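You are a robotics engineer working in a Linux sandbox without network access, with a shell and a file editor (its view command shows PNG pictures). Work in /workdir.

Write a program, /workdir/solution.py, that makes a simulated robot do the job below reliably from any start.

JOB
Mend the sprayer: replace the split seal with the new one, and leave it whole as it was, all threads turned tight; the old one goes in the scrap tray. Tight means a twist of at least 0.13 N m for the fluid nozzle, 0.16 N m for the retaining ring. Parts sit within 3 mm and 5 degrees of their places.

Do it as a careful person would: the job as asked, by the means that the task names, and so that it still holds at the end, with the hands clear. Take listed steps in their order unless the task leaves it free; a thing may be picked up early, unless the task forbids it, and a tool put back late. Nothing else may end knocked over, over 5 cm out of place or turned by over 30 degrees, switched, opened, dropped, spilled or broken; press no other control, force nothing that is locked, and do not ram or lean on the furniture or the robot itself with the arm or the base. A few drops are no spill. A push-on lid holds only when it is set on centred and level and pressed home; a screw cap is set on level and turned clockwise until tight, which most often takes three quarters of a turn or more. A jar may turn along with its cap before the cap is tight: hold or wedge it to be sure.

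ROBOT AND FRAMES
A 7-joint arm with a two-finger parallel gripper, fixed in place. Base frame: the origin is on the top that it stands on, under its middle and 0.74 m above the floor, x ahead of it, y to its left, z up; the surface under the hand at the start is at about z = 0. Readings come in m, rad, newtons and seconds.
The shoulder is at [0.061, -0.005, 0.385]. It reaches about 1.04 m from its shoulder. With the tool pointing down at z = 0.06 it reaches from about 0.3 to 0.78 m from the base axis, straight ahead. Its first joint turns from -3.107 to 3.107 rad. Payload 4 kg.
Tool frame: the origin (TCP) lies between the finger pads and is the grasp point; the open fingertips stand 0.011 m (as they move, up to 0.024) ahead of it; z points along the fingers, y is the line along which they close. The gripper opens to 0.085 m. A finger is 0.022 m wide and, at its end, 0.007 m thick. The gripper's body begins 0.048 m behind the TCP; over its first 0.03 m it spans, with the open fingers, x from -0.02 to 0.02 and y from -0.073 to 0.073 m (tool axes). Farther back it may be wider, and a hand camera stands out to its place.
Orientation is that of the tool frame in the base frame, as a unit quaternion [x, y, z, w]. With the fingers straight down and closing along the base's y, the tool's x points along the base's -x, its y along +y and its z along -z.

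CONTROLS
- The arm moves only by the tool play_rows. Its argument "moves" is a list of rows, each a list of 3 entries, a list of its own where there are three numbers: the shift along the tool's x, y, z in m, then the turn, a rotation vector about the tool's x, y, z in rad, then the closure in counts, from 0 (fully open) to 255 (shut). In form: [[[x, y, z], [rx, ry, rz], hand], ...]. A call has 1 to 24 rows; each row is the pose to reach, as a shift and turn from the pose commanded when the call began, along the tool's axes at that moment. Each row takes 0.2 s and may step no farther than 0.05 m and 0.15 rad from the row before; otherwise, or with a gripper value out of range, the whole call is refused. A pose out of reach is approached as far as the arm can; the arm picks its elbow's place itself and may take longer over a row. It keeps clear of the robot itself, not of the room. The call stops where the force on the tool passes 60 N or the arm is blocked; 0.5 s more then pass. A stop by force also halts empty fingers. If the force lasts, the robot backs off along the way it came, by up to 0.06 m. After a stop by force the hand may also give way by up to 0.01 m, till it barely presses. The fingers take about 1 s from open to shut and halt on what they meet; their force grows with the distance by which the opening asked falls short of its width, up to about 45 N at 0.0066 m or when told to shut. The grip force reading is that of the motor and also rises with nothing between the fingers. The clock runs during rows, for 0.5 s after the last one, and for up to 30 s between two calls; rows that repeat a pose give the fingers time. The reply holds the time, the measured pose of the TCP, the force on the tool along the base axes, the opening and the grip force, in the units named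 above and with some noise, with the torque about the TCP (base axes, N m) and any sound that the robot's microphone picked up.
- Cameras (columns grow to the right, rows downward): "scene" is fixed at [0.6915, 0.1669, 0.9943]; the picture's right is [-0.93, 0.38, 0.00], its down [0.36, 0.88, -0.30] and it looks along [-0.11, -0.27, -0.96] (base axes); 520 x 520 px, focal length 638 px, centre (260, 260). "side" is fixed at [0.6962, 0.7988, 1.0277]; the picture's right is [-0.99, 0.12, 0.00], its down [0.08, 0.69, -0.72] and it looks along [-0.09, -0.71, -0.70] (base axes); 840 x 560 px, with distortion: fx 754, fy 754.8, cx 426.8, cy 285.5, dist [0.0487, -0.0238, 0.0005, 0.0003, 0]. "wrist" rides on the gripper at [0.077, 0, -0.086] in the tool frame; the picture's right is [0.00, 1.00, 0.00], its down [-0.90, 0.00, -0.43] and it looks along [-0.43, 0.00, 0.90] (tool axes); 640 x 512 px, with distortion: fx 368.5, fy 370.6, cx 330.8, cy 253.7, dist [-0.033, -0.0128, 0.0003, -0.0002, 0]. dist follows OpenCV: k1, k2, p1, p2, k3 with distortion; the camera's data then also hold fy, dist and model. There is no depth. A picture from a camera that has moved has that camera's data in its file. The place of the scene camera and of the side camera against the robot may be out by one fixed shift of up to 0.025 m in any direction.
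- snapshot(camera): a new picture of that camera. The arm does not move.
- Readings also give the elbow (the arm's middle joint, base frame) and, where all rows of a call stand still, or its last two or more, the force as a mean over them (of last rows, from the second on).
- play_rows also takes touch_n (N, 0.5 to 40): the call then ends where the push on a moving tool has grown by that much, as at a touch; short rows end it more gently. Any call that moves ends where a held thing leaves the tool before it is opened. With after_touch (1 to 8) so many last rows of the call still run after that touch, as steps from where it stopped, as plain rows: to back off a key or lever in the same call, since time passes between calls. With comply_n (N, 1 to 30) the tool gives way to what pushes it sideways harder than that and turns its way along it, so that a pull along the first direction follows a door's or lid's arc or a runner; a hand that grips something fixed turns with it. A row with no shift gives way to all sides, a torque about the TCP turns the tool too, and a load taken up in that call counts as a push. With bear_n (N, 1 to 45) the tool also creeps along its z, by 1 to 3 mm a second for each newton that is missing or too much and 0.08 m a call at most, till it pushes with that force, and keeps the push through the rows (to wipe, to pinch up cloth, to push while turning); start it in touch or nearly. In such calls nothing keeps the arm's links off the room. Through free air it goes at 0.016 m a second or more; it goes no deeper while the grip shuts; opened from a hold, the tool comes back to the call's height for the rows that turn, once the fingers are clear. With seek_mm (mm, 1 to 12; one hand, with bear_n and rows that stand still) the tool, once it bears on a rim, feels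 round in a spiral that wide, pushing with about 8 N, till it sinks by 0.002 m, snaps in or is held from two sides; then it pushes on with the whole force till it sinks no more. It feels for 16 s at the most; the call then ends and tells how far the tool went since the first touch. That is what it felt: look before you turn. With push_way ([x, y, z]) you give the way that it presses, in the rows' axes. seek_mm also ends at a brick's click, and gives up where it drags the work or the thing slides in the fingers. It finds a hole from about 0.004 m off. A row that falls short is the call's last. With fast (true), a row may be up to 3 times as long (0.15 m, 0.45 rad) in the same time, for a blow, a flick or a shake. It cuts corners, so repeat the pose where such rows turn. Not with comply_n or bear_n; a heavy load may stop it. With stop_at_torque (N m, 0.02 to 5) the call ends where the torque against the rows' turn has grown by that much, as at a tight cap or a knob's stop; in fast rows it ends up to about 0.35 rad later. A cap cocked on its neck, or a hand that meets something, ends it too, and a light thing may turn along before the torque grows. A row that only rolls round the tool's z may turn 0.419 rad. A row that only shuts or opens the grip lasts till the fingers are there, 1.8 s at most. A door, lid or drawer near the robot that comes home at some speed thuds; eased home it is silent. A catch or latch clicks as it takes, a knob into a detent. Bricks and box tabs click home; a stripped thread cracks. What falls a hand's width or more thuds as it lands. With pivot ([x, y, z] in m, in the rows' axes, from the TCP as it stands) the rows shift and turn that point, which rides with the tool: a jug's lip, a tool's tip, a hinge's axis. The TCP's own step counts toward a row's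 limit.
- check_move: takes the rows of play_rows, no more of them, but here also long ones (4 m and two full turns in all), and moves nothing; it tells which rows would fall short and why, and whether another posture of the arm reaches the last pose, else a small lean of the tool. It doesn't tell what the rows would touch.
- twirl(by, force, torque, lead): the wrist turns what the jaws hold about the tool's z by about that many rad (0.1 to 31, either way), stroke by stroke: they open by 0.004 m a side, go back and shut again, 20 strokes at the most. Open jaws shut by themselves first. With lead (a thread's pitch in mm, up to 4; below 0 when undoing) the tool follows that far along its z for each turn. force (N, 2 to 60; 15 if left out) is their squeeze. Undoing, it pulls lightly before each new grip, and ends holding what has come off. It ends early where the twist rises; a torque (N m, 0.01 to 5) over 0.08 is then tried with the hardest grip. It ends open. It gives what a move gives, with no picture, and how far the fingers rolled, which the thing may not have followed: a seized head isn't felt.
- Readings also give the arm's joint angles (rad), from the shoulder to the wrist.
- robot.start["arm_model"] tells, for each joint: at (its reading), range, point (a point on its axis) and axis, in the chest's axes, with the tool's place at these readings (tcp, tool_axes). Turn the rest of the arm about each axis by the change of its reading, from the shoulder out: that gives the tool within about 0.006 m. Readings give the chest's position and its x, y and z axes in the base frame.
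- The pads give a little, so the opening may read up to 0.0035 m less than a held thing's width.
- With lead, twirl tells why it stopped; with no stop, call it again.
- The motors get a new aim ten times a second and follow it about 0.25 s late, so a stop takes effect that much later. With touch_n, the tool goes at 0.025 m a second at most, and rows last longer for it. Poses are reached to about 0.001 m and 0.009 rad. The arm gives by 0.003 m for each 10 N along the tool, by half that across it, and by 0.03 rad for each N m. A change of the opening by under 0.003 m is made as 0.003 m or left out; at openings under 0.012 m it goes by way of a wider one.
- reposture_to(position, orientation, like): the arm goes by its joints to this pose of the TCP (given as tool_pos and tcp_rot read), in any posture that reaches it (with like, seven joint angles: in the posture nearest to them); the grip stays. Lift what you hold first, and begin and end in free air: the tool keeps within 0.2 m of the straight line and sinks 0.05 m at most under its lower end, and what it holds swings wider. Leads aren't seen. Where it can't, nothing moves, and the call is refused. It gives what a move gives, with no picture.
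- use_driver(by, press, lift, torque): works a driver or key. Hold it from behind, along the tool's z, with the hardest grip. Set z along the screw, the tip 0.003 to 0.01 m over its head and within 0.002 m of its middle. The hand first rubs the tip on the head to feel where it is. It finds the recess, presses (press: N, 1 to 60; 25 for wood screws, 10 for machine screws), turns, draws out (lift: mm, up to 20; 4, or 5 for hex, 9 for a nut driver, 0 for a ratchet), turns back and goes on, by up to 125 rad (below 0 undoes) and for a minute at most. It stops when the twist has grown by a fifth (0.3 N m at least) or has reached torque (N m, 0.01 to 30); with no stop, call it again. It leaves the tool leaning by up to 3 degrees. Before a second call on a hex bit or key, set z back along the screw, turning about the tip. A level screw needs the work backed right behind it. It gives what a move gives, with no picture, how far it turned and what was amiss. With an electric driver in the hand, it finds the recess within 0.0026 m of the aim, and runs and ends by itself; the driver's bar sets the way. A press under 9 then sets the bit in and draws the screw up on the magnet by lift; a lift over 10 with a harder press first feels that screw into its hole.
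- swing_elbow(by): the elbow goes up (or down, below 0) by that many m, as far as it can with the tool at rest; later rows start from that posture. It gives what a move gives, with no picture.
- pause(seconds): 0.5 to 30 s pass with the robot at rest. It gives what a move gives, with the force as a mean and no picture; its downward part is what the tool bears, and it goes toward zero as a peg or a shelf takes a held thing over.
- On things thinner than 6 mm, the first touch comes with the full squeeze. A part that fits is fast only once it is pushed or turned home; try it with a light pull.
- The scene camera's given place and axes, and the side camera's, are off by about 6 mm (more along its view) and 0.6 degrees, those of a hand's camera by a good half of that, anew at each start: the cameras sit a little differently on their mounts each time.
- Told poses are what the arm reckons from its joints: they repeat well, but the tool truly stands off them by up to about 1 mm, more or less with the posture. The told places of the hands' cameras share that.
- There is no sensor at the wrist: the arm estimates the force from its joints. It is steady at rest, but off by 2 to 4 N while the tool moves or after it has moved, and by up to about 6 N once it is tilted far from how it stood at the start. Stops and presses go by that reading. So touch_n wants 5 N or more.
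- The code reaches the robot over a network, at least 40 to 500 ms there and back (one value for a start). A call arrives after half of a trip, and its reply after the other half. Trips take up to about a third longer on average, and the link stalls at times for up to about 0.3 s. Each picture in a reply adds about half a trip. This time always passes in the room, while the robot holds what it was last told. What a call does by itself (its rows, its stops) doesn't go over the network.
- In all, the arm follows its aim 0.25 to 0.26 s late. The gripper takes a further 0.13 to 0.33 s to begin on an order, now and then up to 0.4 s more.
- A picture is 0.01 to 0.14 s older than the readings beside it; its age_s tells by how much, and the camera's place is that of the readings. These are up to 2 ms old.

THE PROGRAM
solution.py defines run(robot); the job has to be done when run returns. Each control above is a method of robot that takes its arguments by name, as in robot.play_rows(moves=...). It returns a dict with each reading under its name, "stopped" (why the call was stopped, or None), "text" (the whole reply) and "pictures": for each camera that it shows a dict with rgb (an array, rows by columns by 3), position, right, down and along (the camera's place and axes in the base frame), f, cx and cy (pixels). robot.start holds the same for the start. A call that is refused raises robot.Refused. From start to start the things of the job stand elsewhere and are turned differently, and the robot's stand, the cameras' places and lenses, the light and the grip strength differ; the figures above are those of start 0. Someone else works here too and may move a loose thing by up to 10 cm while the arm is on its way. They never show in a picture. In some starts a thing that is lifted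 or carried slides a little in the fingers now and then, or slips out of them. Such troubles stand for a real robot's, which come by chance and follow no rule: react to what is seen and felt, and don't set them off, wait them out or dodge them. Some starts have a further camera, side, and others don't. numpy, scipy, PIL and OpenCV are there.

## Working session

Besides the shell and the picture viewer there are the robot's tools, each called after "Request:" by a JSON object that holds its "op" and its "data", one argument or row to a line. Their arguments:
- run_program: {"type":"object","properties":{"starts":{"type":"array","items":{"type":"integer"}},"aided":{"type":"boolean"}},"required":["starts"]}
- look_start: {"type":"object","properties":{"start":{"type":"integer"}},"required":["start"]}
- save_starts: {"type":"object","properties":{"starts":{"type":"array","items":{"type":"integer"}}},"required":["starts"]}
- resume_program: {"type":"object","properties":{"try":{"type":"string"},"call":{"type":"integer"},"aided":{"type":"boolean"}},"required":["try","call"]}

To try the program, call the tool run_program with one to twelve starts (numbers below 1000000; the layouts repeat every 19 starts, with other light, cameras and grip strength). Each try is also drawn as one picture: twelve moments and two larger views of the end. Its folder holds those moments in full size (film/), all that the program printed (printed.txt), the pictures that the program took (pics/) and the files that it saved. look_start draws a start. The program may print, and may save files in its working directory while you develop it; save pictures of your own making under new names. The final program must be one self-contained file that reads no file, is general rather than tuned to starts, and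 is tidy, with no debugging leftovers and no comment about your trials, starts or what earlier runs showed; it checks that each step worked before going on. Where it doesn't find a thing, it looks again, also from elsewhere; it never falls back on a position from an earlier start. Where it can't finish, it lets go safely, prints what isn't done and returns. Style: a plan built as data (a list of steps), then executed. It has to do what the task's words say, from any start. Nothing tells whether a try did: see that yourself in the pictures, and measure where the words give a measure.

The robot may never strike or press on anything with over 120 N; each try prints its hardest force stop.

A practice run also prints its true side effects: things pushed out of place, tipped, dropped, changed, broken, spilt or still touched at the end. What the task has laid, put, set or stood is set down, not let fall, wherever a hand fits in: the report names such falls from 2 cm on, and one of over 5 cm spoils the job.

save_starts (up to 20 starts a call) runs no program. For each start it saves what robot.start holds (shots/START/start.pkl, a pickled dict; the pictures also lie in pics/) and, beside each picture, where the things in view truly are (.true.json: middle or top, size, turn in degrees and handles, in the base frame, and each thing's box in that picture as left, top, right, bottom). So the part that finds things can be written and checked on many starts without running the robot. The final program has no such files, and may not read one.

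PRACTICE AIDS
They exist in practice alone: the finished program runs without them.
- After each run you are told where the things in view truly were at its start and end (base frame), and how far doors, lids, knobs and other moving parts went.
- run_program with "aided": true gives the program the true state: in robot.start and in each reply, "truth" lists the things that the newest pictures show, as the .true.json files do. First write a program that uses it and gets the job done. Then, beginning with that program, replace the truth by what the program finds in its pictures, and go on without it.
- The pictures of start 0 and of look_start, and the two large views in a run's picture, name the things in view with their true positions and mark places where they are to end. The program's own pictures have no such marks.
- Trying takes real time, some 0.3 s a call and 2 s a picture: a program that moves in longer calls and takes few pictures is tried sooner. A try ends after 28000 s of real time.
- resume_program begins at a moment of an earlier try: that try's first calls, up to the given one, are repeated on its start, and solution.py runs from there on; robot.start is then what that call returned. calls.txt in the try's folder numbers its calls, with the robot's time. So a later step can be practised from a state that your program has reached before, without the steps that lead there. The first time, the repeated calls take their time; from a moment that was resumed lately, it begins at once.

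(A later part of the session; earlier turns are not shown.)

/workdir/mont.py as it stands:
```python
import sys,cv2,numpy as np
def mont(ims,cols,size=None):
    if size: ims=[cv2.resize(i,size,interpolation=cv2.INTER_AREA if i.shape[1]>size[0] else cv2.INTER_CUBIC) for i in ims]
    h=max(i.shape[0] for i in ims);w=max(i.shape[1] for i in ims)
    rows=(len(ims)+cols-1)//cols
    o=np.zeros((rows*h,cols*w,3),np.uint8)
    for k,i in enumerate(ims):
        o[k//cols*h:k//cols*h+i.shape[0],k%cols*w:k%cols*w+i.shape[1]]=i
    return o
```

```bash
cd /workdir && cat src/10_view.py src/20_find.py
```

```text
# ---------------------------------------------------------------- pictures

def sample(image, px):
    """Bilinear look-up of an image at pixel positions of any shape (..., 2)."""
    flat = np.asarray(px, np.float32).reshape(-1, 2)
    rows = len(flat) // 1024 + 1
    grid = np.zeros((rows * 1024, 2), np.float32)
    grid[:len(flat)] = flat
    got = cv2.remap(image, grid.reshape(rows, 1024, 2), None, cv2.INTER_LINEAR)
    return got.reshape(rows * 1024, -1)[:len(flat)].reshape(px.shape[:-1] + image.shape[2:])


def slopes(image):
    """The gradients along the columns and the rows."""
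    return [cv2.Sobel(image, cv2.CV_32F, *order, scale=0.125) for order in ((1, 0), (0, 1))]


def told_pose(picture):
    axes = np.stack([picture[key] for key in ("right", "down", "along")], 1)
    return np.array(picture["position"], float), Rot.from_matrix(axes)


class Rig(NamedTuple):
    """How the wrist camera's told pose relates to the tool, and how far it is out."""

    place: np.ndarray                # as told, in the tool frame
    turn: Rot
    drift: np.ndarray = np.zeros(3)  # what all its told places are out by, in the base frame
    mount: np.ndarray = np.zeros(6)  # shift and turn to the true camera, in its own axes


class View:
    """A picture with its camera. With a rig, it also knows where the hand was."""

    def __init__(self, picture, rig=None, opening=None, bench_tint=None):
        self.rgb = np.ascontiguousarray(picture["rgb"])
        self.focal = np.array([picture["f"], picture.get("fy", picture["f"])], float)
        self.centre = np.array([picture["cx"], picture["cy"]], float)
        self.dist = np.array(picture.get("dist", np.zeros(5)), float)
        self.told_place, self.told_turn = told_pose(picture)
        if rig:
            self.told_place -= rig.drift
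            self.hand_turn = self.told_turn * rig.turn.inv()
            self.hand_place = self.told_place - self.hand_turn.apply(rig.place)
        self.set_mount(rig.mount if rig else np.zeros(6))
        self.clear = np.zeros(self.rgb.shape[:2], np.float32)
        self.clear[3:-3, 3:-3] = 1
        for box in finger_boxes(opening) if opening is not None else ():
            px = self.pixel(self.hand_place + self.hand_turn.apply(lattice(*box)))
            cv2.fillConvexPoly(self.clear, cv2.convexHull(np.int32(np.round(px))), 0)
        self.log = np.log(cv2.GaussianBlur(self.rgb.astype(np.float32), (0, 0), 0.8) + 16)
        self.slopes = slopes(self.log)
        self.tint = self.log @ np.float32([[1 / 3, -1, -0.5], [1 / 3, 0, 1], [1 / 3, 1, -0.5]])
        self.usual_tint = np.median(self.tint[self.clear > 0][::5], 0)
        self.tint -= self.usual_tint if bench_tint is None else bench_tint

    def set_mount(self, mount):
        told_axes = self.told_turn.as_matrix()
        self.place = self.told_place + told_axes @ mount[:3]
        self.axes = told_axes @ cv2.Rodrigues(np.array(mount[3:], float))[0]

    def pixel(self, points):
        local = (points - self.place) @ self.axes
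        xy = np.clip(local[..., :2] / np.maximum(local[..., 2:], 1e-3), -1.3, 1.3)
        k1, k2, p1, p2, k3 = self.dist
        x, y = xy[..., 0], xy[..., 1]
        r2 = x * x + y * y
        bend = 1 + r2 * (k1 + r2 * (k2 + r2 * k3))
        bent = np.stack([x * bend + 2 * p1 * x * y + p2 * (r2 + 2 * x * x),
                         y * bend + 2 * p2 * x * y + p1 * (r2 + 2 * y * y)], -1)
        return bent * self.focal + self.centre

    def level_grid(self, z):
        """A square of points at height z round the middle of the view, and their spacing."""
        height, along = self.place[2] - z, self.axes[:, 2]
        gap = min(0.6, 1.2 * height) / 320
        steps = np.arange(-320, 321) * gap
        middle = self.place - along * height / min(along[2], -0.5)
        return np.stack(np.meshgrid(middle[0] + steps, middle[1] + steps, z), -1)[:, :, 0], gap

    def sees(self, points):
        return sample(self.clear, self.pixel(points)) > 0.99

    def shows(self, points, colour):
        """Which of these points are in sight and have this colour."""
        px = self.pixel(points)
        low, high = np.transpose(colour)
        tint = sample(self.tint, px)
        return ((tint > low) & (tint < high)).all(-1) & (sample(self.clear, px) > 0.99)

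    def shows_ground(self, points, colour=BENCH_TOP):
        """The share of those points in sight that have this colour or lie in glare."""
        points = points[self.sees(points)]
        glare = sample(self.rgb, self.pixel(points)).max(-1) > 248
        return (self.shows(points, colour) | glare).sum() / max(len(points), 1)

    def trace(self, points, tangents):
        """The pixels and unit normals of an outline."""
        px = self.pixel(points)
        ahead = self.pixel(points + 1e-4 * tangents) - px
        ahead /= np.linalg.norm(ahead, axis=-1, keepdims=True) + 1e-12
        return px, np.stack([ahead[..., 1], -ahead[..., 0]], -1)

    def contrast(self, px, normal):
        """How strong an edge with this normal is at these pixels, from 0 to 1."""
        gx, gy = (sample(slope, px) for slope in self.slopes)
        nx, ny = normal[..., :1], normal[..., 1:]
        across = np.linalg.norm(gx * nx + gy * ny, axis=-1)
        along = np.linalg.norm(gx * ny - gy * nx, axis=-1)
        strength = np.maximum(across - 0.5 * along, 0)
        return strength / (strength + 0.06) * (sample(self.clear, px) > 0.99)

    def best_shift(self, points, tangents, shifts):
        """Which of these shifts lays an outline best on the picture's edges."""
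        scores = self.contrast(*self.trace(points + shifts[:, None], tangents)).mean(1)
        return shifts[scores.argmax()]

    def edges_near(self, px, normal, reach):
        """The strongest edge within reach pixels along each normal, with its weight."""
        steps = np.arange(-reach, reach + 0.01, 0.25)
        got = self.contrast(px[:, None] + steps[:, None] * normal[:, None], normal[:, None])
        best = np.argmax(got * (1 - 0.15 * (steps / reach) ** 2), 1)
        inner = np.clip(best, 1, len(steps) - 2)
        a, b, c = (got[np.arange(len(px)), inner + k] for k in (-1, 0, 1))
        shift = steps[inner] + 0.25 * np.clip(0.5 * (c - a) / (2 * b - a - c + 1e-6), -2, 2)
        return px + shift[:, None] * normal, b * ((best == inner) & (a > 0) & (c > 0))


def fit_edges(trace, views, start, spread, reaches=(2, 1.5, 1.5)):
    """Move parameters till the traced outlines lie on edges in all views.

    trace(parameters) gives pixels and normals for each view; spread is how far each
    parameter may plausibly lie from its start. Returns the parameters and, for each view,
    the mean contrast along the outline where it is in sight.
    """
    start, spread = np.array(start, float), np.array(spread, float)
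    step, units = np.zeros(len(start)), np.eye(len(start))

    def pixels(at):
        return np.concatenate([px for px, _ in trace(start + at * spread)])

    for reach in reaches:
        lines = trace(start + step * spread)
        px, normal = join(lines)
        goal, weight = join(view.edges_near(*each, reach) for view, each in zip(views, lines))
        miss = ((px - goal) * normal).sum(1)
        slope = np.stack([((pixels(step + 0.01 * e) - px) * normal).sum(1) / 0.01 for e in units])
        change = np.zeros(len(step))
        for _ in range(6):
            weighted = slope * weight ** 2 / (1 + ((miss + change @ slope) / 0.5) ** 2)
            change = -np.linalg.solve(weighted @ slope.T + units, weighted @ miss + step)
        step += change
    best = start + step * spread
    return best, [view.contrast(px, normal).sum() / max(sample(view.clear, px).sum(), len(px) / 2)
                  for view, (px, normal) in zip(views, trace(best))]


# ---------------------------------------------------------------- finding things in a view

class Sighting(NamedTuple):
    place: np.ndarray
    turn: Rot = UPRIGHT
    score: float = 1.0


def fit_part(view, part, place, reach, ways=LEVEL, turn=UPRIGHT):
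    """Where a part shows best, within reach of a place along the given ways."""
    points, tangents = part.outline(view.place - place, turn)
    count = int(reach * view.focal[0] / np.linalg.norm(view.place - place) / 1.3) + 1
    shifts = lattice(*[np.linspace(-reach, reach, 2 * count + 1)] * len(ways)) @ ways
    start = place + view.best_shift(points[::2] + place, tangents[::2], shifts)
    shift, (score,) = fit_edges(lambda s: [view.trace(points + start + s @ ways, tangents)],
                                [view], np.zeros(len(ways)), np.full(len(ways), 0.002))
    return Sighting(start + shift @ ways, turn, score)


def is_seen(view, part, fit):
    """Whether a fit has the part's outline and its colour."""
    face = circle(*part.face, fit.place)[0]
    return fit.score > part.plain and view.shows(face, part.colour).mean() > 0.4


def peaks(image, radius, count):
    """The indices of an image's highest local maxima, the highest first."""
    size = 2 * int(radius) + 1
    tops = np.argwhere((image == cv2.dilate(image, np.ones((size, size)))) & (image > 0))
    return [tuple(top) for top in tops[np.argsort(-image[tuple(tops.T)])[:count]]]


def upright_sightings(view, part, z, ground=None):
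    """Where the part is seen standing at height z on ground of this colour, the best first."""
    radius, height = part.rims[0]
    grid, gap = view.level_grid(z + height)
    gx, gy = slopes(sample(view.log, view.pixel(grid)))
    energy = (gx * gx + gy * gy).sum(-1)
    weight = view.sees(grid) / (energy + 0.04 * np.sqrt(energy) + 1e-9)
    steps = np.arange(-int(radius / gap) - 4, int(radius / gap) + 5)
    x, y = np.meshgrid(steps, steps)
    band = np.exp(-0.5 * (np.hypot(x, y) - radius / gap) ** 2)
    band /= band.sum() * (x * x + y * y + 1e-9)
    roundness = (cv2.filter2D((gx * gx - gy * gy).sum(-1) * weight, -1, band * (x * x - y * y))
                 + cv2.filter2D((gx * gy).sum(-1) * weight, -1, band * 4 * x * y))
    coloured = cv2.blur(np.float32(view.shows(grid, part.colour)), (len(steps),) * 2) > 0.05
    tops = [grid[top] for top in peaks(roundness * coloured, radius / gap, 25)]
    if ground:
        tops = [top for top in tops
                if view.shows_ground(circle(radius + 0.008, 0, top)[0], ground) > 0.55]
    fits = [fit_part(view, part, top - height * UP, 0.007) for top in tops[:6]]
    return sorted((fit for fit in fits if is_seen(view, part, fit)), key=lambda fit: -fit.score)


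def gun_sightings(view):
    """Where a blue ring is seen at the head's height with a green stand beside it."""
    found = []
    yaws = np.radians(np.arange(0, 360, 2))
    for ring in upright_sightings(view, RING, RING.seat):
        foot = ring.place - RING.seat * UP
        green = [view.shows(foot + spin(yaw).apply(STAND_TOP), STAND_GREEN).mean() for yaw in yaws]
        green = gaussian_filter1d(green, 3, mode="wrap")
        if green.max() > 0.35:
            found.append(Sighting(foot, spin(yaws[green.argmax()]), ring.score * green.max()))
    return sorted(found, key=lambda gun: -gun.score)


def tray_sightings(view, z):
    """The red patches that might be the tray; the score is how much of one is in sight."""
    grid, gap = view.level_grid(z + TRAY_RIM / 2)
    red = cv2.morphologyEx(np.uint8(view.shows(grid, TRAY_RED)), cv2.MORPH_OPEN, np.ones((5, 5)))
    found = []
    for contour in cv2.findContours(red, cv2.RETR_EXTERNAL, cv2.CHAIN_APPROX_SIMPLE)[0]:
        (column, row), size, _ = cv2.minAreaRect(contour)
        shares = np.sort(size) * gap / TRAY_SIZE
        if cv2.contourArea(contour) * gap ** 2 > 0.002 and shares.max() < 1.4:
            middle = grid[0, 0] + [column * gap, row * gap, TRAY_FLOOR - TRAY_RIM / 2]
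            found.append(Sighting(middle, score=shares.min()))
    return sorted(found, key=lambda tray: -tray.score)


def horn_yaw(views, place):
    """The direction of the horns of the cap at this place, but for half a turn."""
    points, tangents, normals = HORN_EDGES
    yaws = np.radians(np.arange(0, 180, 0.5))
    scores = np.zeros(len(yaws))
    for view, (k, yaw) in itertools.product(views, enumerate(yaws)):
        turn = spin(yaw)
        rays = turn.inv().apply(view.place - place) - points
        shown = ((normals * rays[:, None]).sum(-1) > 0).any(1)
        edges = view.trace(place + turn.apply(points[shown]), turn.apply(tangents[shown]))
        scores[k] += view.contrast(*edges).mean()
    return yaws[gaussian_filter1d(scores, 4, mode="wrap").argmax()]


# ---------------------------------------------------------------- calibrating the wrist camera

MOUNT_SPREAD = [0.003] * 3 + [0.005] * 3


def trace_pads(view):
    points, tangents = PAD_EDGES
    turn = view.hand_turn
    return view.trace(view.hand_place + turn.apply(points), turn.apply(tangents))


def rig_from_pads(picture, reading):
    """A first calibration from one picture of the open fingers."""
    place, turn = told_pose(picture)
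    back = Rot.from_quat(reading["tcp_rot"]).inv()
    rig = Rig(back.apply(place - reading["tool_pos"]), back * turn)
    view = View(picture, rig)
    points, tangents = (view.hand_turn.apply(each) for each in PAD_EDGES)
    across, along = np.arange(-9, 9.1, 0.75), np.arange(-16, 16.1, 2)
    shifts = turn.apply(lattice(across, across, along) / 1000)
    shift = view.best_shift(view.hand_place + points[::2], tangents[::2], shifts)

    def trace(mount):
        view.set_mount(mount)
        return [trace_pads(view)]

    start = np.r_[-turn.inv().apply(shift), 0, 0, 0]
    mount, (score,) = fit_edges(trace, [view], start, [0.003] * 3 + [0.001] * 3, (4, 3, 2, 1.5))
    if score < 0.6:
        raise Setback("the fingers don't show in the wrist picture")
    return rig._replace(mount=mount)


def calibrate(rig, shots, gun):
    """Fit the camera's mount and the gun together to (picture, reading) pairs from all round."""
    turns = Rot.from_quat([reading["tcp_rot"] for _, reading in shots])
    offsets = [told_pose(picture)[0] - reading["tool_pos"] for picture, reading in shots]
    terms = np.concatenate([np.c_[axes, LEVEL.T] for axes in turns.as_matrix()])
    fit = np.linalg.lstsq(terms, np.concatenate(offsets), rcond=None)[0]
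    told_turns = Rot.from_quat([told_pose(picture)[1].as_quat() for picture, _ in shots])
    rig = Rig(fit[:3], (turns.inv() * told_turns).mean(), fit[3:] @ LEVEL, rig.mount)
    views = [View(picture, rig, WIDE_OPEN) for picture, _ in shots]
    unmasked = [View(picture, rig) for picture, _ in shots]

    steps = np.arange(-0.006, 0.0061, 0.0005)
    place = np.median([view.best_shift(*HEAD_EDGES, gun.place + lattice(steps, steps) @ LEVEL)
                       for view in views], 0)

    def trace(values):
        for view in views + unmasked:
            view.set_mount(values[:6])
        points, tangents = (spin(values[9]).apply(each) for each in join([HEAD_EDGES, STAND_EDGES]))
        return ([view.trace(values[6:9] + points, tangents) for view in views]
                + [trace_pads(view) for view in unmasked])

    def score(values):
        return sum(view.contrast(*edges).mean() for view, edges in zip(views, trace(values)))

    yaws = gun.turn.as_rotvec()[2] + np.arange(-0.3, 0.3, 0.008)
    start = max((np.r_[rig.mount, place, yaw] for yaw in yaws), key=score)
    values, scores = fit_edges(trace, views + unmasked, start, MOUNT_SPREAD + [0.002] * 3 + [0.02],
                               (4, 4, 3, 2, 1.5, 1.5))
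    if min(scores) < 0.5:
        raise Setback("the gun's outline doesn't fit all pictures")
    return rig._replace(mount=values[:6]), Sighting(values[6:9], spin(values[9]), min(scores))
```

```bash
cd /workdir && cat base.py ex8.py off.py t2.py data.py
```

```text
import numpy as np, cv2, pickle
from scipy.spatial.transform import Rotation as Rot
np.set_printoptions(suppress=True,precision=4,linewidth=200)
HUB=np.array([0.06,0.0])
def wrap(a): return (a+np.pi)%(2*np.pi)-np.pi
def azim(p): return np.arctan2(p[1]-HUB[1],p[0]-HUB[0])
def down(h): return Rot.from_euler('z', h) * Rot.from_quat([1, 0, 0, 0])
Z=lambda z:np.array([0,0,z])
def cnt(w): return int(round(np.clip((0.0853-w)/0.085*255,0,255)))
class Arm:
    def __init__(s, robot):
        s.r = robot; s.last = robot.start; s.hand = 0; s.n = 0; s.quiet=False
    @property
    def p(s): return np.array(s.last['tool_pos'])
    @property
    def R(s): return Rot.from_quat(s.last['tcp_rot'])
    @property
    def h(s):
        x=s.R.apply([1,0,0]); g=azim(s.p)+s.last['joint angles'][6]
        return g+wrap(np.arctan2(x[1],x[0])-g)
    def note(s, rep, tag=''):
        s.last = rep
        z=s.R.apply([0,0,1])
        if not s.quiet or rep['stopped']: print(tag, rep['clock'], rep['tool_pos'], 'h%.3f'%s.h, z[:2].round(3), 'F', rep['ft_force'], 'Tz', rep['torque'][2], 'w', rep['width'], 'g', rep['grasp_force'], 'j', rep['joint angles'][2::4], (rep['stopped'] or '')[:90])
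        return rep
    def go(s, p=None, h=None, hand=None, step=0.04, hold=0, **kw):
        p = s.p if p is None else np.array(p, float); h = s.h if h is None else h
        if hand is not None: s.hand = hand
        while True:
            p0,R0,h0=s.p,s.R,s.h
            lean=(R0*down(h0).inv()).as_rotvec()
            n = max(1, int(np.ceil(max(np.linalg.norm(p-p0) / step, abs(h-h0) / 0.135))))
            m = min(n, 22 - hold)
            rows=[]
            for k in range(1,m+1):
                f=k/n
                R=Rot.from_rotvec(lean*(1-f))*down(h0+(h-h0)*f)
                rows.append([R0.inv().apply((p-p0)*f).tolist(),(R0.inv()*R).as_rotvec().tolist(),int(s.hand)])
            if m == n: rows += [rows[-1]] * hold
            rep = s.note(s.r.play_rows(moves=rows, **kw), 'go')
            if rep['stopped']:
                if not kw: raise RuntimeError('stopped')
                return rep
            if m == n:
                if not kw and np.linalg.norm(s.p-p)>0.006: raise RuntimeError('short')
                return rep
    def grip(s,c,rows=1):
        s.hand=c
        return s.note(s.r.play_rows(moves=[[[0,0,0],[0,0,0],int(c)]]*rows),'grip')
    def snap(s, name, cam='wrist'):
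        rep = s.r.snapshot(camera=cam)
        pic = rep['pictures'][cam]
        cv2.imwrite(f'{name}.png', pic['rgb'][..., ::-1])
        pickle.dump((rep,s.last), open(f'{name}.pkl', 'wb'))
        return rep
def brief(rep):
    skip=('clock','tool_pos','tcp_rot','ft_force','torque:','width','grasp_force','joint angles','elbow','chest','mean','joints')
    print('   |', ' | '.join(l for l in rep['text'].split('\n') if not l.startswith(skip)))
def truth(rep, *names):
    for t in rep.get('truth',[]):
        if t['name'] in names: print('   T', t['name'], t['centre'], t['size'], t['yaw'], t['tilt'], t['foot_top_z'])
P={'retaining ring':(0.045,0.0895,0.033),'air cap':(0.028,0.115,0.0275),'fluid nozzle':(0.019,0.115,0.026),'air baffle':(0.032,0.1062,0.026),'split seal':(0.031,0.098,0.0255),'new seal':(0.031,0.098,0.0255)}
class Arm2(Arm):
    held=None; known={}
    def note(s,rep,tag=''):
        rep=super().note(rep,tag); s.upd(rep)
        if s.held:
            for t in rep['truth']:
                if t['name']==s.held:
                    o=s.R.inv().apply(np.array(t['centre'])-s.p)*1000
                    if s.ref is None: s.ref=o
                    if np.abs(o-s.ref).max()>1.6 or t['tilt']>2:
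                        print('SLID',rep['clock'],s.held,(o-s.ref).round(1),t['tilt'],t['centre'],rep['tool_pos'],rep['width'],rep['stopped']); s.ref=o
                        if rep['width']<0.01:
                            brief(rep); n=s.held; s.held=None; s.r.pause(seconds=2); s.pic('lost','scene'); s.pic('lost','side'); s.pic('lost'); print('LOST',s.known[n]); raise RuntimeError('lost')
                        s.pic('slid '+s.held)
        return rep
    def upd(s,rep):
        for t in rep['truth']:
            c=np.array(t.get('centre',t.get('top')))
            k=s.known.get(t['name'])
            if k is not None and t['name']!=s.held and np.linalg.norm(k['c']-c)>0.01: print('MOVED',s.last['clock'],t['name'],k['c'],c,t.get('tilt'),t['yaw'],s.p)
            s.known[t['name']]=dict(t,c=c)
    def pic(s,tag,cam='wrist'):
        s.n+=1; s.upd(s.snap(f'{s.n:02d}_{tag}',cam))
def run(robot):
    import sys
    sys.stdout=open('log.txt','w',buffering=1)
    try: run2(robot)
    except RuntimeError as e: print('FAIL',e)
    sys.stdout=sys.__stdout__
def run2(robot):
    A=Arm2(robot); A.quiet=True; A.upd(robot.start); K=A.known
    g=K['air cap']['c']*[1,1,0]; az=azim(g); y=np.radians(K['air cap']['yaw'])
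    u=np.array([np.cos(y),np.sin(y),0]);v=np.array([np.sin(y),-np.cos(y),0])
    spots=[]
    C=[g+a*u+b*v for a in np.arange(-0.3,0.3,0.01) for b in np.arange(0.13,0.25,0.01)]
    for c in sorted(C,key=lambda c:np.linalg.norm(c-g)):
        if 0.33<np.linalg.norm(c[:2]-HUB)<0.66 and all(np.linalg.norm(c-o)>0.085 for o in spots+[K['new seal']['c']]): spots.append(c)
    A.go(A.p*[1,1,0]+Z(0.4))
    A.note(robot.reposture_to(position=list(g+[0,0,0.4]),orientation=list(down(az).as_quat()),like=[az,0.6,0,1.3,0,1.24,0]),'rep')
    A.pic('over'); A.pic('scene','scene')
    for d in (-1.6,1.6,0): A.go(g+Z(0.18),az+d,hold=1); A.pic('cal')
    def stroke(z,a,lead,h):
        n=13; p0=A.p; R0=A.R
        A.note(robot.play_rows(moves=[[[0,0,a*k/n*lead/2/np.pi],[0,0,a*k/n],A.hand] for k in range(1,n+1)]))
    def regrip(z,w,h):
        A.grip(cnt(w+0.008)); a=A.h-h
        A.note(robot.play_rows(moves=[[[0,0,0],[0,0,a*k/13],A.hand] for k in range(1,14)])); A.go(g+Z(z),h); A.grip(255)
    def grab(c,z,w,h,name):
        A.go(c+Z(z),h,hand=cnt(w+0.02)); A.go(c+Z(z),h); A.grip(255); A.held=name; A.ref=None
    def place(s,z,w,name,h):
        A.go(s+Z(A.p[2]),h); A.pic('carry '+name); A.go(s+Z(z+0.012),h)
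        A.go(s+Z(z-0.006),step=0.002,touch_n=6); A.grip(cnt(w+0.02)); A.held=None; A.go(s+Z(0.06)); A.pic('table '+name); A.go(s+Z(0.19),h)
    for k,name in enumerate(['retaining ring','air cap','fluid nozzle','air baffle','split seal']):
        w,z0,zt=P[name]; lead={0:0.0015,2:0.00125}.get(k)
        A.go(g+Z(0.19),az)
        if k: A.go(g+Z(z0+zt+0.02),az,hand=0); A.pic('gun '+name)
        grab(g,z0+zt,w,az,name)
        if lead:
            A.held=None
            for j in range(4):
                regrip(z0+zt+j*5*lead/2/np.pi,w,az-2.5); stroke(0,-5,lead,0)
            A.held=name; A.ref=None
        A.go(A.p+Z(0.012),step=0.003,touch_n=10)
        A.go(g+Z(0.19 if k else 0.195),step=0.015); A.go(g+Z(0.195),az); A.pic('held '+name)
        if k<4: place(spots[k],zt,w,name,az)
        else:
            t=K['gun scrap']['c']*[1,1,0]; A.go(t+Z(0.2),azim(t)); A.pic('tray'); t=K['gun scrap']['c']*[1,1,0]; place(t,zt+0.004,w,name,azim(t)); A.go(g+Z(0.2),az)
    for name in ['new seal','air baffle','fluid nozzle','air cap','retaining ring']:
        w,z0,zt=P[name]; lead={'retaining ring':0.0015,'fluid nozzle':0.00125}.get(name)
        c=K[name]['c']*[1,1,0]; h=az if name!='new seal' else azim(c)
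        A.go(c+Z(0.19),h,hand=0); A.pic('find '+name)
        for j in range(3):
            c=K[name]['c']*[1,1,0]; A.go(c+Z(0.07),h); A.pic('table '+name)
            if np.linalg.norm(c-K[name]['c']*[1,1,0])<0.002: break
        grab(c,zt,w,h,name)
        if A.last['width']<0.01:
            A.held=None; A.go(c+Z(0.15),hand=0); A.pic('find '+name); c=K[name]['c']*[1,1,0]; A.go(c+Z(0.15)); grab(c,zt,w,h,name)
        A.go(c+Z(0.195)); A.go(g+Z(0.195),az)
        top=z0+zt+(0.06 if w>0.04 else 0.032)
        A.go(g+Z(top),az); A.go(g+Z(top),az); A.pic('held '+name)
        for j in range(3):
            if A.go(g+Z(z0+zt-0.005),az,step=0.003,touch_n=6)['stopped']: break
        print(name,'landed',A.p[2]-z0-zt); A.held=None
        if lead:
            z=A.p[2]-0.0005
            A.go(g+Z(z),az); stroke(0,2.5,lead,0)
            for j in range(3):
                regrip(z-(2.5+j*5)*lead/2/np.pi,w,az+2.5); stroke(0,5,lead,0)
            A.grip(cnt(w+0.008)); A.go(g+Z(A.p[2]),az)
            rep=A.note(robot.twirl(by=4,force=20,lead=lead*1000,torque=0.25)); brief(rep); truth(rep,name,'air cap')
        A.grip(cnt(w+0.02)); A.go(g+Z(0.17),hand=0); A.go(g+Z(0.17),az); A.pic('gun '+name); A.go(g+Z(0.195))
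import glob,pickle,os,time,collections,sys
from mont import mont
for f in sorted(glob.glob('/workdir/src/*.py')): exec(compile(open(f).read(),f,'exec'))
np.set_printoptions(suppress=True,precision=3,linewidth=200)
from data import shots,RUNS,label
PARTS={p.name:p for p in (RING,CAP,NOZZLE,BAFFLE,NEW_SEAL,OLD_SEAL)}
def overlay(v,P,size=300,margin=1.5,gamma=0.7):
    px=v.pixel(P); c=(px.min(0)+px.max(0))/2; z=size/margin/max(np.ptp(px,axis=0).max(),20); m=np.array([[z,0,size/2-c[0]*z],[0,z,size/2-c[1]*z]])
    im=cv2.warpAffine(np.uint8(255*(v.rgb[...,::-1]/255.)**gamma),m,(size,size),flags=cv2.INTER_CUBIC)
    for p in px@m[:,:2].T+m[:,2]: cv2.circle(im,tuple(np.round(p).astype(int)),1,(0,255,0),-1)
    return im
from off import *
from multiprocessing import Pool
cv2.setNumThreads(1)
M=pickle.load(open('M3.pkl','rb'))
def work(d):
    rig,gun,tint=M[d]; rig=Rig(*rig); gun=Sighting(*gun); R=[]; ims=[]
    for s in shots(d,'over')+shots(d,'find *')+shots(d,'table *')+shots(d,'tray')+shots(d,'cal')[:2]:
        v=View(s[1],rig,s[2]['width'],tint); T=s[3]; tag=s[0].split('/')[-1][3:6]
        for n,p in PARTS.items():
            if tag in('tab','cal') and n not in s[0] and n!='new seal': continue
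            z=gun.place[2]+(TRAY_FLOOR if p is OLD_SEAL else 0)
            F=upright_sightings(v,p,z,TRAY_RED if p is OLD_SEAL else BENCH_TOP); t=T.get(n); c=None
            if t and t['foot_top_z'][0]<0.006: c=np.array(t['centre'])*[1,1,0]+z*UP
            hit=[f for f in F if c is not None and apart(f.place,c)<0.004]
            vis=c is not None and v.sees(circle(*p.rims[0],c)[0]).mean()>0.9
            if vis:
                R.append((n,tag,'hit' if hit else 'miss',hit[0].score if hit else 0,v.hand_turn.inv().apply(hit[0].place-c)[:2] if hit else None))
                if not hit:
                    f=fit_part(v,p,c,0.003); ims.append(label(overlay(v,p.outline(v.place-c)[0]+f.place,190),'M%s %s %.2f %d'%(d[14:],n[:5],f.score,is_seen(v,p,f))))
            for f in F:
                if not any(f is h for h in hit) and apart(f.place,gun.place)>0.04:
                    R.append((n,tag,'false',f.score,None)); ims.append(label(overlay(v,p.outline(v.place-f.place)[0]+f.place,190),'F%s %s %.2f'%(d[14:],n[:8],f.score)))
        if 'gun scrap' in T:
            for f in tray_sightings(v,gun.place[2]): R.append(('tray','full' if f.score>0.9 else 'part','hit' if apart(f.place,np.array(T['gun scrap']['top']))<0.07 else 'false',f.score,(f.place-T['gun scrap']['top'])[:2]))
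    return R,ims
t=time.time()
with Pool(2) as P: O=P.map(work,RUNS)
R=[r for o in O for r in o[0]]; ims=[i for o in O for i in o[1]]
for k in sorted({r[:3] for r in R}):
    a=[r for r in R if r[:3]==k]; e=np.array([r[4] for r in a if r[4] is not None])*1e3
    print(k,len(a),np.percentile([r[3] for r in a],[0,50,100]).round(2),*( (e.mean(0).round(2),e.std(0).round(2)) if len(e) else ()))
print(time.time()-t,len(ims))
if ims: cv2.imwrite('v/s.png',mont(ims[::max(1,len(ims)//50)][:60],10))
import glob,pickle,numpy as np,cv2,os
from scipy.spatial.transform import Rotation as Rot
from mont import mont
np.set_printoptions(suppress=True,precision=3,linewidth=200)
RUNS=sorted(glob.glob('runs/01[34]_*'))
def shots(d,pat):
    out=[]
    for f in sorted(glob.glob(f'{d}/*_{pat}.pkl')):
        rep,last=pickle.load(open(f,'rb'))
        out.append((f,list(rep['pictures'].values())[0],last,{t['name']:t for t in rep.get('truth',[])}))
    return out
def label(i,t):
    i=np.ascontiguousarray(i); cv2.putText(i,t,(3,14),0,0.5,(0,255,255),1); return i
```

View /workdir/start0/pics/000_side.png

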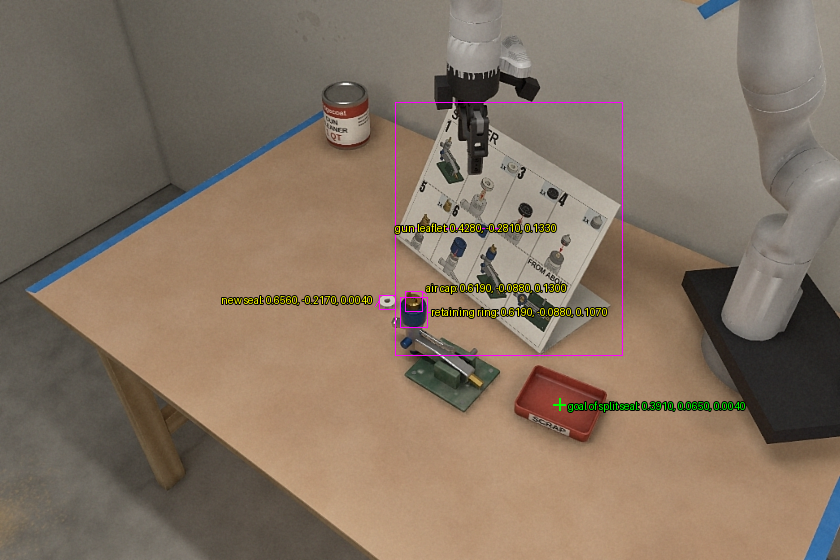

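```bash
cd /workdir && ls runs | tail -20 && ls runs/014_start4 2>/dev/null | head -80; cat runs/014_*/log.txt | head -60; cat t1.py; cat top.py mont.py
```

```text
011_start18
012_start18
013_start1
013_start10
013_start17
013_start4
013_start6
013_start9
014_start19
014_start20
014_start21
014_start22
014_start23
014_start25
014_start28
014_start29
014_start30
014_start36
014_start37
014_start38
go 111.0 [0.6482, 0.0668, 0.0278] h-0.156 [ 0.004 -0.   ] F [-2.4, -0.1, 2.2] Tz 0.15 w 0.0276 g 50.8 j [-0.326, -0.555] stopped in row 9: the force on the tool changed by as much as was asked; the commanded pos
SLID 177.8 fluid nozzle [ 0.3 -0.1  5.6] 5 [0.619, -0.089, 0.174] [0.6188, -0.0885, 0.1946] 0.0189 None
SLID 179.8 fluid nozzle [1.  0.1 0.4] 5 [0.586, 0.131, 0.175] [0.5847, 0.1316, 0.196] 0.0189 None
SLID 181.4 fluid nozzle [-0.5  0.2 -0.6] 5 [0.584, 0.131, 0.017] [0.5834, 0.1317, 0.0374] 0.0189 None
go 183.0 [0.5831, 0.1299, 0.0321] h-0.156 [-0.002  0.004] F [-1.4, 0.2, 4.3] Tz 0.0 w 0.0189 g 50.8 j [-0.293, -0.724] stopped in row 5: the force on the tool changed by as much as was asked; the commanded pos
SLID 183.0 fluid nozzle [ 0.2 -0.8 -0.3] 5 [0.584, 0.13, 0.012] [0.5831, 0.1299, 0.0321] 0.0189 stopped in row 5: the force on the tool changed by as much as was asked; the commanded pose now lies on the row's line, as far along as the tool got
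go 204.1 [0.7038, 0.1381, 0.0258] h-0.156 [-0.    -0.002] F [-1.6, 2.2, 2.5] Tz -0.04 w 0.0313 g 51.1 j [-0.323, -0.552] stopped in row 9: the force on the tool changed by as much as was asked; the commanded pos
go 226.2 [0.3912, 0.0652, 0.0301] h0.194 [0.004 0.002] F [-0.6, -0.6, 1.8] Tz 0.05 w 0.0308 g 50.6 j [-0.04, -0.625] stopped in row 7: the force on the tool changed by as much as was asked; the commanded pos
go 244.6 [0.6186, -0.088, 0.1442] h-0.156 [ 0.002 -0.004] F [-2.2, 1.7, 2.4] Tz 0.15 w 0.0304 g 50.8 j [-0.353, -0.258] stopped in row 6: the force on the tool changed by as much as was asked; the commanded pos
new seal landed 0.020699999999999993
MOVED 245.9 new seal [ 0.619 -0.088  0.123] [ 0.619 -0.088  0.102] 0 -144.0 [ 0.6186 -0.088   0.1442]
go 265.4 [0.6185, -0.0878, 0.1454] h-0.156 [ 0.002 -0.   ] F [-0.1, 1.8, 1.5] Tz -0.02 w 0.0313 g 50.9 j [-0.353, -0.253] stopped in row 9: the force on the tool changed by as much as was asked; the commanded pos
air baffle landed 0.0132
MOVED 266.8 air baffle [ 0.619 -0.088  0.124] [ 0.618 -0.089  0.111] 0 129.0 [ 0.6185 -0.0878  0.1453]
go 285.1 [0.6191, -0.0879, 0.1452] h-0.162 [-0.002  0.   ] F [0.6, -1.1, 1.0] Tz 0.09 w 0.0189 g 50.3 j [-0.342, -0.25] stopped in row 13: the force on the tool changed by as much as was asked; the commanded po
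fluid nozzle landed 0.004199999999999992
 373.1 [0.6188, -0.0885, 0.141] h-1.215 [-0.002  0.004] F [-0.8, 0.2, 1.1] Tz -0.09 w 0.0283 g 0.1 j [0.831, -0.499] the twist at the wrist rose to the torque asked for
   | fingers rolled: 3.543 | strokes: 6 | stopped: the twist at the wrist rose to the torque asked for
   T air cap [0.648, 0.067, 0.016] [0.033, 0.033, 0.031] 135.0 0 [0.0, 0.031]
   T fluid nozzle [0.619, -0.088, 0.126] [0.019, 0.019, 0.022] 38.0 0 [0.115, 0.136]
go 393.1 [0.6195, -0.0883, 0.1426] h-0.156 [-0.004 -0.002] F [-2.3, -0.8, 1.7] Tz -0.01 w 0.0276 g 51.0 j [0.588, 0.405] stopped in row 13: the force on the tool changed by as much as was asked; the commanded po
air cap landed 9.99999999999994e-05
go 413.9 [0.6188, -0.0882, 0.1281] h-0.152 [-0.004  0.   ] F [-0.6, 1.0, 1.1] Tz 0.17 w 0.0449 g 49.2 j [0.564, 0.414] stopped in row 21: the force on the tool changed by as much as was asked; the commanded po
retaining ring landed 0.005599999999999994
 479.1 [0.6186, -0.0887, 0.1232] h-1.565 [ 0.    -0.003] F [-0.4, 1.9, -0.6] Tz 0.05 w 0.066 g 0.1 j [0.707, -0.904] the twist at the wrist rose to the torque asked for
   | fingers rolled: 1.222 | strokes: 3 | stopped: the twist at the wrist rose to the torque asked for
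   T air cap [0.619, -0.088, 0.13] [0.033, 0.033, 0.031] 131.0 0 [0.115, 0.146]
   T retaining ring [0.619, -0.088, 0.107] [0.045, 0.045, 0.033] 57.0 0 [0.09, 0.123]
go 103.9 [0.3499, -0.2155, 0.032] h-0.315 [-0.    -0.002] F [0.3, 0.0, 0.9] Tz 0.06 w 0.0443 g 47.0 j [-0.086, -0.188] stopped in row 10: the force on the tool changed by as much as was asked; the commanded po
go 129.8 [0.4137, -0.279, 0.028] h-0.313 [0. 0.] F [0.7, 0.3, 0.8] Tz 0.04 w 0.0279 g 48.4 j [-0.211, -0.056] stopped in row 9: the force on the tool changed by as much as was asked; the commanded pos
go 213.9 [0.3156, -0.2939, 0.0256] h-0.311 [-0.003 -0.004] F [-0.5, -0.4, 1.0] Tz -0.04 w 0.0189 g 48.1 j [-0.12, 0.066] stopped in row 10: the force on the tool changed by as much as was asked; the commanded po
go 240.3 [0.4774, -0.3436, 0.0264] h-0.313 [-0.003 -0.004] F [-0.1, 0.3, 0.1] Tz -0.1 w 0.0319 g 48.4 j [-0.276, 0.054] stopped in row 9: the force on the tool changed by as much as was asked; the commanded pos
go 272.3 [0.7154, -0.2698, 0.0295] h-0.389 [-0.003 -0.006] F [-0.9, 0.6, -0.2] Tz 0.02 w 0.0309 g 47.1 j [-0.281, -0.089] stopped in row 9: the force on the tool changed by as much as was asked; the commanded pos
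go 304.3 [0.4416, -0.124, 0.124] h-0.311 [0. 0.] F [-0.5, 0.9, 0.2] Tz 0.06 w 0.0309 g 47.7 j [-0.279, -0.356] stopped in row 13: the force on the tool changed by as much as was asked; the commanded po
new seal landed 0.000499999999999997
go 330.3 [0.4412, -0.1241, 0.1319] h-0.319 [ 0.001 -0.004] F [1.0, -0.8, 1.0] Tz 0.08 w 0.0319 g 47.4 j [-0.278, -0.349] stopped in row 13: the force on the tool changed by as much as was asked; the commanded po
air baffle landed -0.00030000000000001206
go 357.2 [0.4428, -0.1235, 0.1461] h-0.311 [-0.004 -0.001] F [1.1, 0.1, 0.6] Tz 0.09 w 0.0189 g 47.7 j [-0.298, -0.321] stopped in row 12: the force on the tool changed by as much as was asked; the commanded po
fluid nozzle landed 0.005100000000000004
 425.4 [0.442, -0.1239, 0.141] h-1.031 [-0.002  0.008] F [0.3, 1.0, -0.9] Tz 0.05 w 0.0283 g 0.1 j [0.496, -0.176] the twist at the wrist rose to the torque asked for
   | fingers rolled: 1.623 | strokes: 3 | stopped: the twist at the wrist rose to the torque asked for
   T air cap [0.413, -0.279, 0.016] [0.033, 0.033, 0.031] -45.0 0 [0.0, 0.031]
   T fluid nozzle [0.442, -0.124, 0.126] [0.019, 0.019, 0.022] -134.0 0 [0.115, 0.136]
go 454.7 [0.4423, -0.1239, 0.143] h-0.311 [-0.004  0.001] F [0.5, 0.5, 1.7] Tz -0.04 w 0.0279 g 47.5 j [0.312, 0.344] stopped in row 13: the force on the tool changed by as much as was asked; the commanded po
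air cap landed 0.0004999999999999831
go 483.1 [0.4415, -0.1236, 0.1283] h-0.313 [-0.006  0.003] F [-0.1, 0.0, 0.8] Tz 0.04 w 0.0443 g 46.5 j [0.284, 0.349] stopped in row 20: the force on the tool changed by as much as was asked; the commanded po
retaining ring landed 0.0058
 551.0 [0.442, -0.1235, 0.1233] h-1.724 [0. 0.] F [0.1, 1.1, -0.2] Tz -0.07 w 0.0664 g 0.0 j [0.536, -0.777] the twist at the wrist rose to the torque asked for
   | fingers rolled: 1.222 | strokes: 3 | stopped: the twist at the wrist rose to the torque asked for
   T air cap [0.442, -0.124, 0.13] [0.033, 0.033, 0.031] -44.0 0 [0.115, 0.146]
   T retaining ring [0.442, -0.124, 0.107] [0.045, 0.045, 0.033] -117.0 0 [0.09, 0.123]
go 90.2 [0.4906, 0.3572, 0.0322] h0.468 [0. 0.] F [-2.3, 1.2, 1.8] Tz -0.01 w 0.0444 g 50.4 j [-0.471, -0.679] stopped in row 9: the force on the tool changed by as much as was asked; the commanded pos
go 110.4 [0.5543, 0.4215, 0.0281] h0.468 [ 0.    -0.002] F [0.0, -0.5, 1.7] Tz 0.14 w 0.0272 g 52.8 j [-0.499, -0.532] stopped in row 9: the force on the tool changed by as much as was asked; the commanded pos
go 182.7 [0.4273, 0.2927, 0.0256] h0.464 [-0.005 -0.003] F [-0.4, -0.7, 3.4] Tz 0.04 w 0.0188 g 52.1 j [-0.433, -0.857] stopped in row 8: the force on the tool changed by as much as was asked; the commanded pos
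go 202.2 [0.4559, 0.4351, 0.0263] h0.468 [-0.006 -0.001] F [0.0, 1.0, 2.8] Tz 0.06 w 0.0312 g 52.7 j [-0.511, -0.787] stopped in row 9: the force on the tool changed by as much as was asked; the commanded pos
go 223.7 [0.3923, -0.0579, 0.0294] h-0.174 [ 0.002 -0.   ] F [0.2, -1.7, 2.6] Tz -0.11 w 0.03 g 52.5 j [-0.042, -0.705] stopped in row 9: the force on the tool changed by as much as was asked; the commanded pos
go 248.4 [0.583, 0.2645, 0.1234] h0.474 [ 0.    -0.002] F [1.6, -0.6, 2.4] Tz -0.05 w 0.0308 g 52.1 j [-0.578, -0.391] stopped in row 13: the force on the tool changed by as much as was asked; the commanded po
new seal landed -0.00010000000000000633
go 268.1 [0.5833, 0.2655, 0.1329] h0.471 [-0.001 -0.002] F [-2.6, -0.9, -0.1] Tz 0.02 w 0.0312 g 52.6 j [-0.562, -0.375] stopped in row 13: the force on the tool changed by as much as was asked; the commanded po
air baffle landed 0.0006999999999999888
from off import *
M=pickle.load(open('M2.pkl','rb')); out={}
for d in RUNS:
    t=time.time(); S=shots(d,'over')+shots(d,'cal'); T=S[1][3]['air cap']
    rig=rig_from_pads(S[0][1],S[0][2]); m0=rig.mount
    v=View(S[0][1],rig,0.085); G=gun_sightings(v)
    Gs=gun_sightings(View(shots(d,'scene')[0][1]))
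    rig,gun=calibrate(rig,[(s[1],s[2]) for s in S],G[0])
    print(d[5:],len(G),round(G[0].score,2),round(np.degrees(wrap(G[0].turn.as_rotvec()[2]-np.radians(T['yaw']))),1),len(Gs),(m0-rig.mount)[:3]*1e3,'gun',(gun.place-np.array(T['centre'])*[1,1,0])*1e3,round(np.degrees(wrap(gun.turn.as_rotvec()[2]-np.radians(T['yaw']))),2),round(gun.score,2),(rig.mount-M[d][:6])*1e3,round(time.time()-t,1))
    out[d]=rig,gun,v.usual_tint
pickle.dump({d:(tuple(r),tuple(g),t) for d,(r,g,t) in out.items()},open('M3.pkl','wb'))
import pickle,json,numpy as np,cv2
from mont import mont
def proj(pic,P):
    d=P-pic['position']; x=d@pic['right']/(d@pic['along']); y=d@pic['down']/(d@pic['along'])
    k=pic.get('dist',[0]*5); r=x*x+y*y; s=1+k[0]*r+k[1]*r*r
    return np.stack([x*s*pic['f']+pic['cx'],y*s*pic.get('fy',pic['f'])+pic['cy']],-1)
def load(s):
    st=pickle.load(open(f'shots/{s}/start.pkl','rb')); T={}
    for c in st['pictures']:
        for t in json.load(open(f'shots/{s}/pics/000_{c}.true.json'))['things']: T[t['name']]=t
    return st,T
if __name__=='__main__':
  ims=[]
  for s in range(19):
    st,T=load(s)
    g=np.array(T['air cap']['centre']);g[2]=0;y=np.radians(T['air cap']['yaw'])
    u=np.array([np.cos(y),np.sin(y),0]);v=np.array([np.sin(y),-np.cos(y),0])
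    a,b=np.meshgrid(np.arange(-0.57,0.57,0.003),np.arange(-0.5,0.55,0.003))
    P=g+a[...,None]*u+b[...,None]*v
    m=proj(st['pictures']['scene'],P).astype(np.float32)
    im=cv2.remap(st['pictures']['scene']['rgb'][...,::-1],m,None,cv2.INTER_LINEAR)
    r=np.hypot(P[...,0]-0.06,P[...,1])
    im[(abs(r-0.32)<0.002)|(abs(r-0.68)<0.002)]=(0,255,0)
    for k in range(-5,6):
        for j in range(-4,6): cv2.circle(im,(int((k*.1+.57)/.003),int((j*.1+.5)/.003)),1,(0,0,0),-1)
    cv2.putText(im,str(s),(5,25),0,1,(0,255,255),2); ims.append(im)
    f=lambda n:((np.array(T[n].get('centre',T[n].get('top')))-g)@np.array([u,v]).T).round(3) if n in T else None
    print(s,f('new seal'),f('gun scrap'),f('gun leaflet'),(-g@np.array([u,v]).T).round(3))
  cv2.imwrite('v/s.png',mont(ims,5))
import sys,cv2,numpy as np
def mont(ims,cols,size=None):
    if size: ims=[cv2.resize(i,size,interpolation=cv2.INTER_AREA if i.shape[1]>size[0] else cv2.INTER_CUBIC) for i in ims]
    h=max(i.shape[0] for i in ims);w=max(i.shape[1] for i in ims)
    rows=(len(ims)+cols-1)//cols
    o=np.zeros((rows*h,cols*w,3),np.uint8)
    for k,i in enumerate(ims):
        o[k//cols*h:k//cols*h+i.shape[0],k%cols*w:k%cols*w+i.shape[1]]=i
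    return o
```

```bash
cd /workdir && python top.py && cat geo.py | head -60; cat runs/014_start19/calls.txt | sed -n 1,12p | cut -c1-300
```

```text
0 [-0.117 -0.065] [ 0.269 -0.053] [-0.001 -0.272] [ 0.5   -0.375]
1 [-0.386 -0.18 ] [ 0.296 -0.09 ] [ 0.085 -0.341] [-0.4    0.225]
2 [-0.148  0.019] [ 0.363 -0.093] None [0.6   0.225]
3 [-0.082 -0.079] [0.358 0.023] None [ 0.5   -0.425]
4 [-0.072  0.117] [ 0.366 -0.092] None [ 0.4   -0.425]
5 [-0.256  0.024] [ 0.342 -0.194] [ 0.09  -0.383] [0.5   0.225]
6 [-0.406  0.008] [ 0.366 -0.11 ] None [-0.35  -0.325]
7 [-0.33   0.088] [ 0.356 -0.1  ] None [0.5   0.225]
8 [-0.073 -0.019] [ 0.317 -0.019] [ 0.026 -0.319] [ 0.4   -0.425]
9 [-0.125  0.042] [ 0.298 -0.158] None [0.6   0.225]
10 [-0.399 -0.133] [0.348 0.016] None [-0.4    0.225]
11 [-0.299  0.116] [ 0.314 -0.145] [ 0.117 -0.352] [-0.35  -0.325]
12 [-0.362  0.131] [0.338 0.026] [ 0.07  -0.331] [-0.4   -0.275]
13 [-0.373 -0.107] [ 0.366 -0.162] None [ 0.3   -0.426]
14 [-0.042 -0.116] [ 0.392 -0.073] None [-0.4    0.225]
15 [-0.291 -0.061] [ 0.264 -0.035] [ 0.105 -0.33 ] [ 0.55  -0.325]
16 [-0.379 -0.025] [ 0.281 -0.003] None [-0.35  -0.325]
17 [-0.107 -0.058] [ 0.288 -0.173] None [0.5   0.225]
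18 [-0.144  0.08 ] [ 0.426 -0.088] [-0.07  -0.296] [ 0.35  -0.425]
from vis0 import *
def ring_pts(r,z,mid=0,span=360,n=None,c=(0,0)):
    a=np.radians(mid+span*((np.arange(n)+0.5)/n-0.5)); w=np.stack([np.cos(a),np.sin(a),0*a],1)
    return w*r+[c[0],c[1],z],np.cross([0,0,1],w)
def line(a,b,n):
    a,b=np.array(a,float),np.array(b,float); f=((np.arange(n)+0.5)/n)[:,None]
    return a+(b-a)*f,np.tile((b-a)/np.linalg.norm(b-a),(n,1))
def cat(o): return np.concatenate([p for p,t in o]),np.concatenate([t for p,t in o])
def joint(items,G,gsp,reaches=(2,1.5,1.5,1.2),verbose=True):
    """items: list of [trace(G,x), views, x0, spread]; shared G"""
    G0=np.array(G,float); gsp=np.array(gsp,float); g=np.zeros(len(G0)); X=[np.zeros(len(i[2])) for i in items]
    for reach in reaches:
        S=[]
        for (tr,V,x0,sp),x in zip(items,X):
            L=tr(G0+g*gsp,x0+x*sp); f=[v.edges_near(px,n,reach) for v,(px,n) in zip(V,L)]
            goal,w=(np.concatenate(k) for k in zip(*f)); N=np.concatenate([n for _,n in L])
            def miss(g,x): return ((np.concatenate([p for p,_ in tr(G0+g*gsp,x0+x*sp)])-goal)*N).sum(1)
            now=miss(g,x)
            A=np.stack([(miss(g+.01*e,x)-now)/.01 for e in np.eye(len(g))],1); B=np.stack([(miss(g,x+.01*e)-now)/.01 for e in np.eye(len(x))],1)
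            S.append((now,A,B,w))
        dg=np.zeros(len(g)); DX=[np.zeros(len(x)) for x in X]
        for it in range(6):
            H=np.eye(len(g)); b=g.copy(); keep=[]
            for (now,A,B,w),x,dx in zip(S,X,DX):
                W=w**2/(1+((now+A@dg+B@dx)/0.5)**2)
                BB=np.linalg.inv((B.T*W)@B+np.eye(len(x))); AB=(A.T*W)@B; bx=(B.T*W)@now+x
                H+=(A.T*W)@A-AB@BB@AB.T; b+=(A.T*W)@now-AB@BB@bx; keep.append((BB,AB,bx))
            dg=-np.linalg.solve(H,b); DX=[-BB@(bx+AB.T@dg) for BB,AB,bx in keep]
        g+=dg; X=[x+dx for x,dx in zip(X,DX)]
        r=np.concatenate([(now+A@dg+B@dx)[w>0.4] for (now,A,B,w),dx in zip(S,DX)])
        if verbose: print('G',((G0+g*gsp)*1000).round(2),'mad',np.median(abs(r)).round(3))
    return G0+g*gsp,[i[2]+x*i[3] for i,x in zip(items,X)]
NOM=Rot.from_rotvec([-0.3485,-0.3487,1.5426]).as_matrix(); NP=np.array([0.0768,0,-0.0872])
import functools
@functools.lru_cache(None)
def shift_of(d):
    V=[mk(s) for s in shots(d,'cal')+shots(d,'over')+shots(d,'gun *')]
    return np.mean([v.told_place-v.hand.place-v.hand.turn.apply(NP) for v in V],0)
def mk2(s,mount=np.zeros(6),fingers=False):
    f,pic,last,T=s; d=os.path.dirname(f)
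    pic=dict(pic,position=pic['position']-shift_of(d)); A=Rot.from_matrix(np.stack([pic[k] for k in ('right','down','along')],1)).as_matrix()
    R=Rot.from_matrix(A@NOM.T)
    v=View(pic,Hand(pic['position']-R.apply(NP),R,last['width']),mount); v.T=T; v.f=f; v.last=last
    if fingers: v.clear[5:-5,5:-5]=1
    return v
1 1.0 s play_rows
2 8.9 s reposture_to
3 9.0 s snapshot
4 9.1 s snapshot
5 12.3 s play_rows
6 12.4 s snapshot
7 17.2 s play_rows
8 18.6 s play_rows
9 18.6 s snapshot
10 21.8 s play_rows
11 21.9 s snapshot
12 22.7 s play_rows
```

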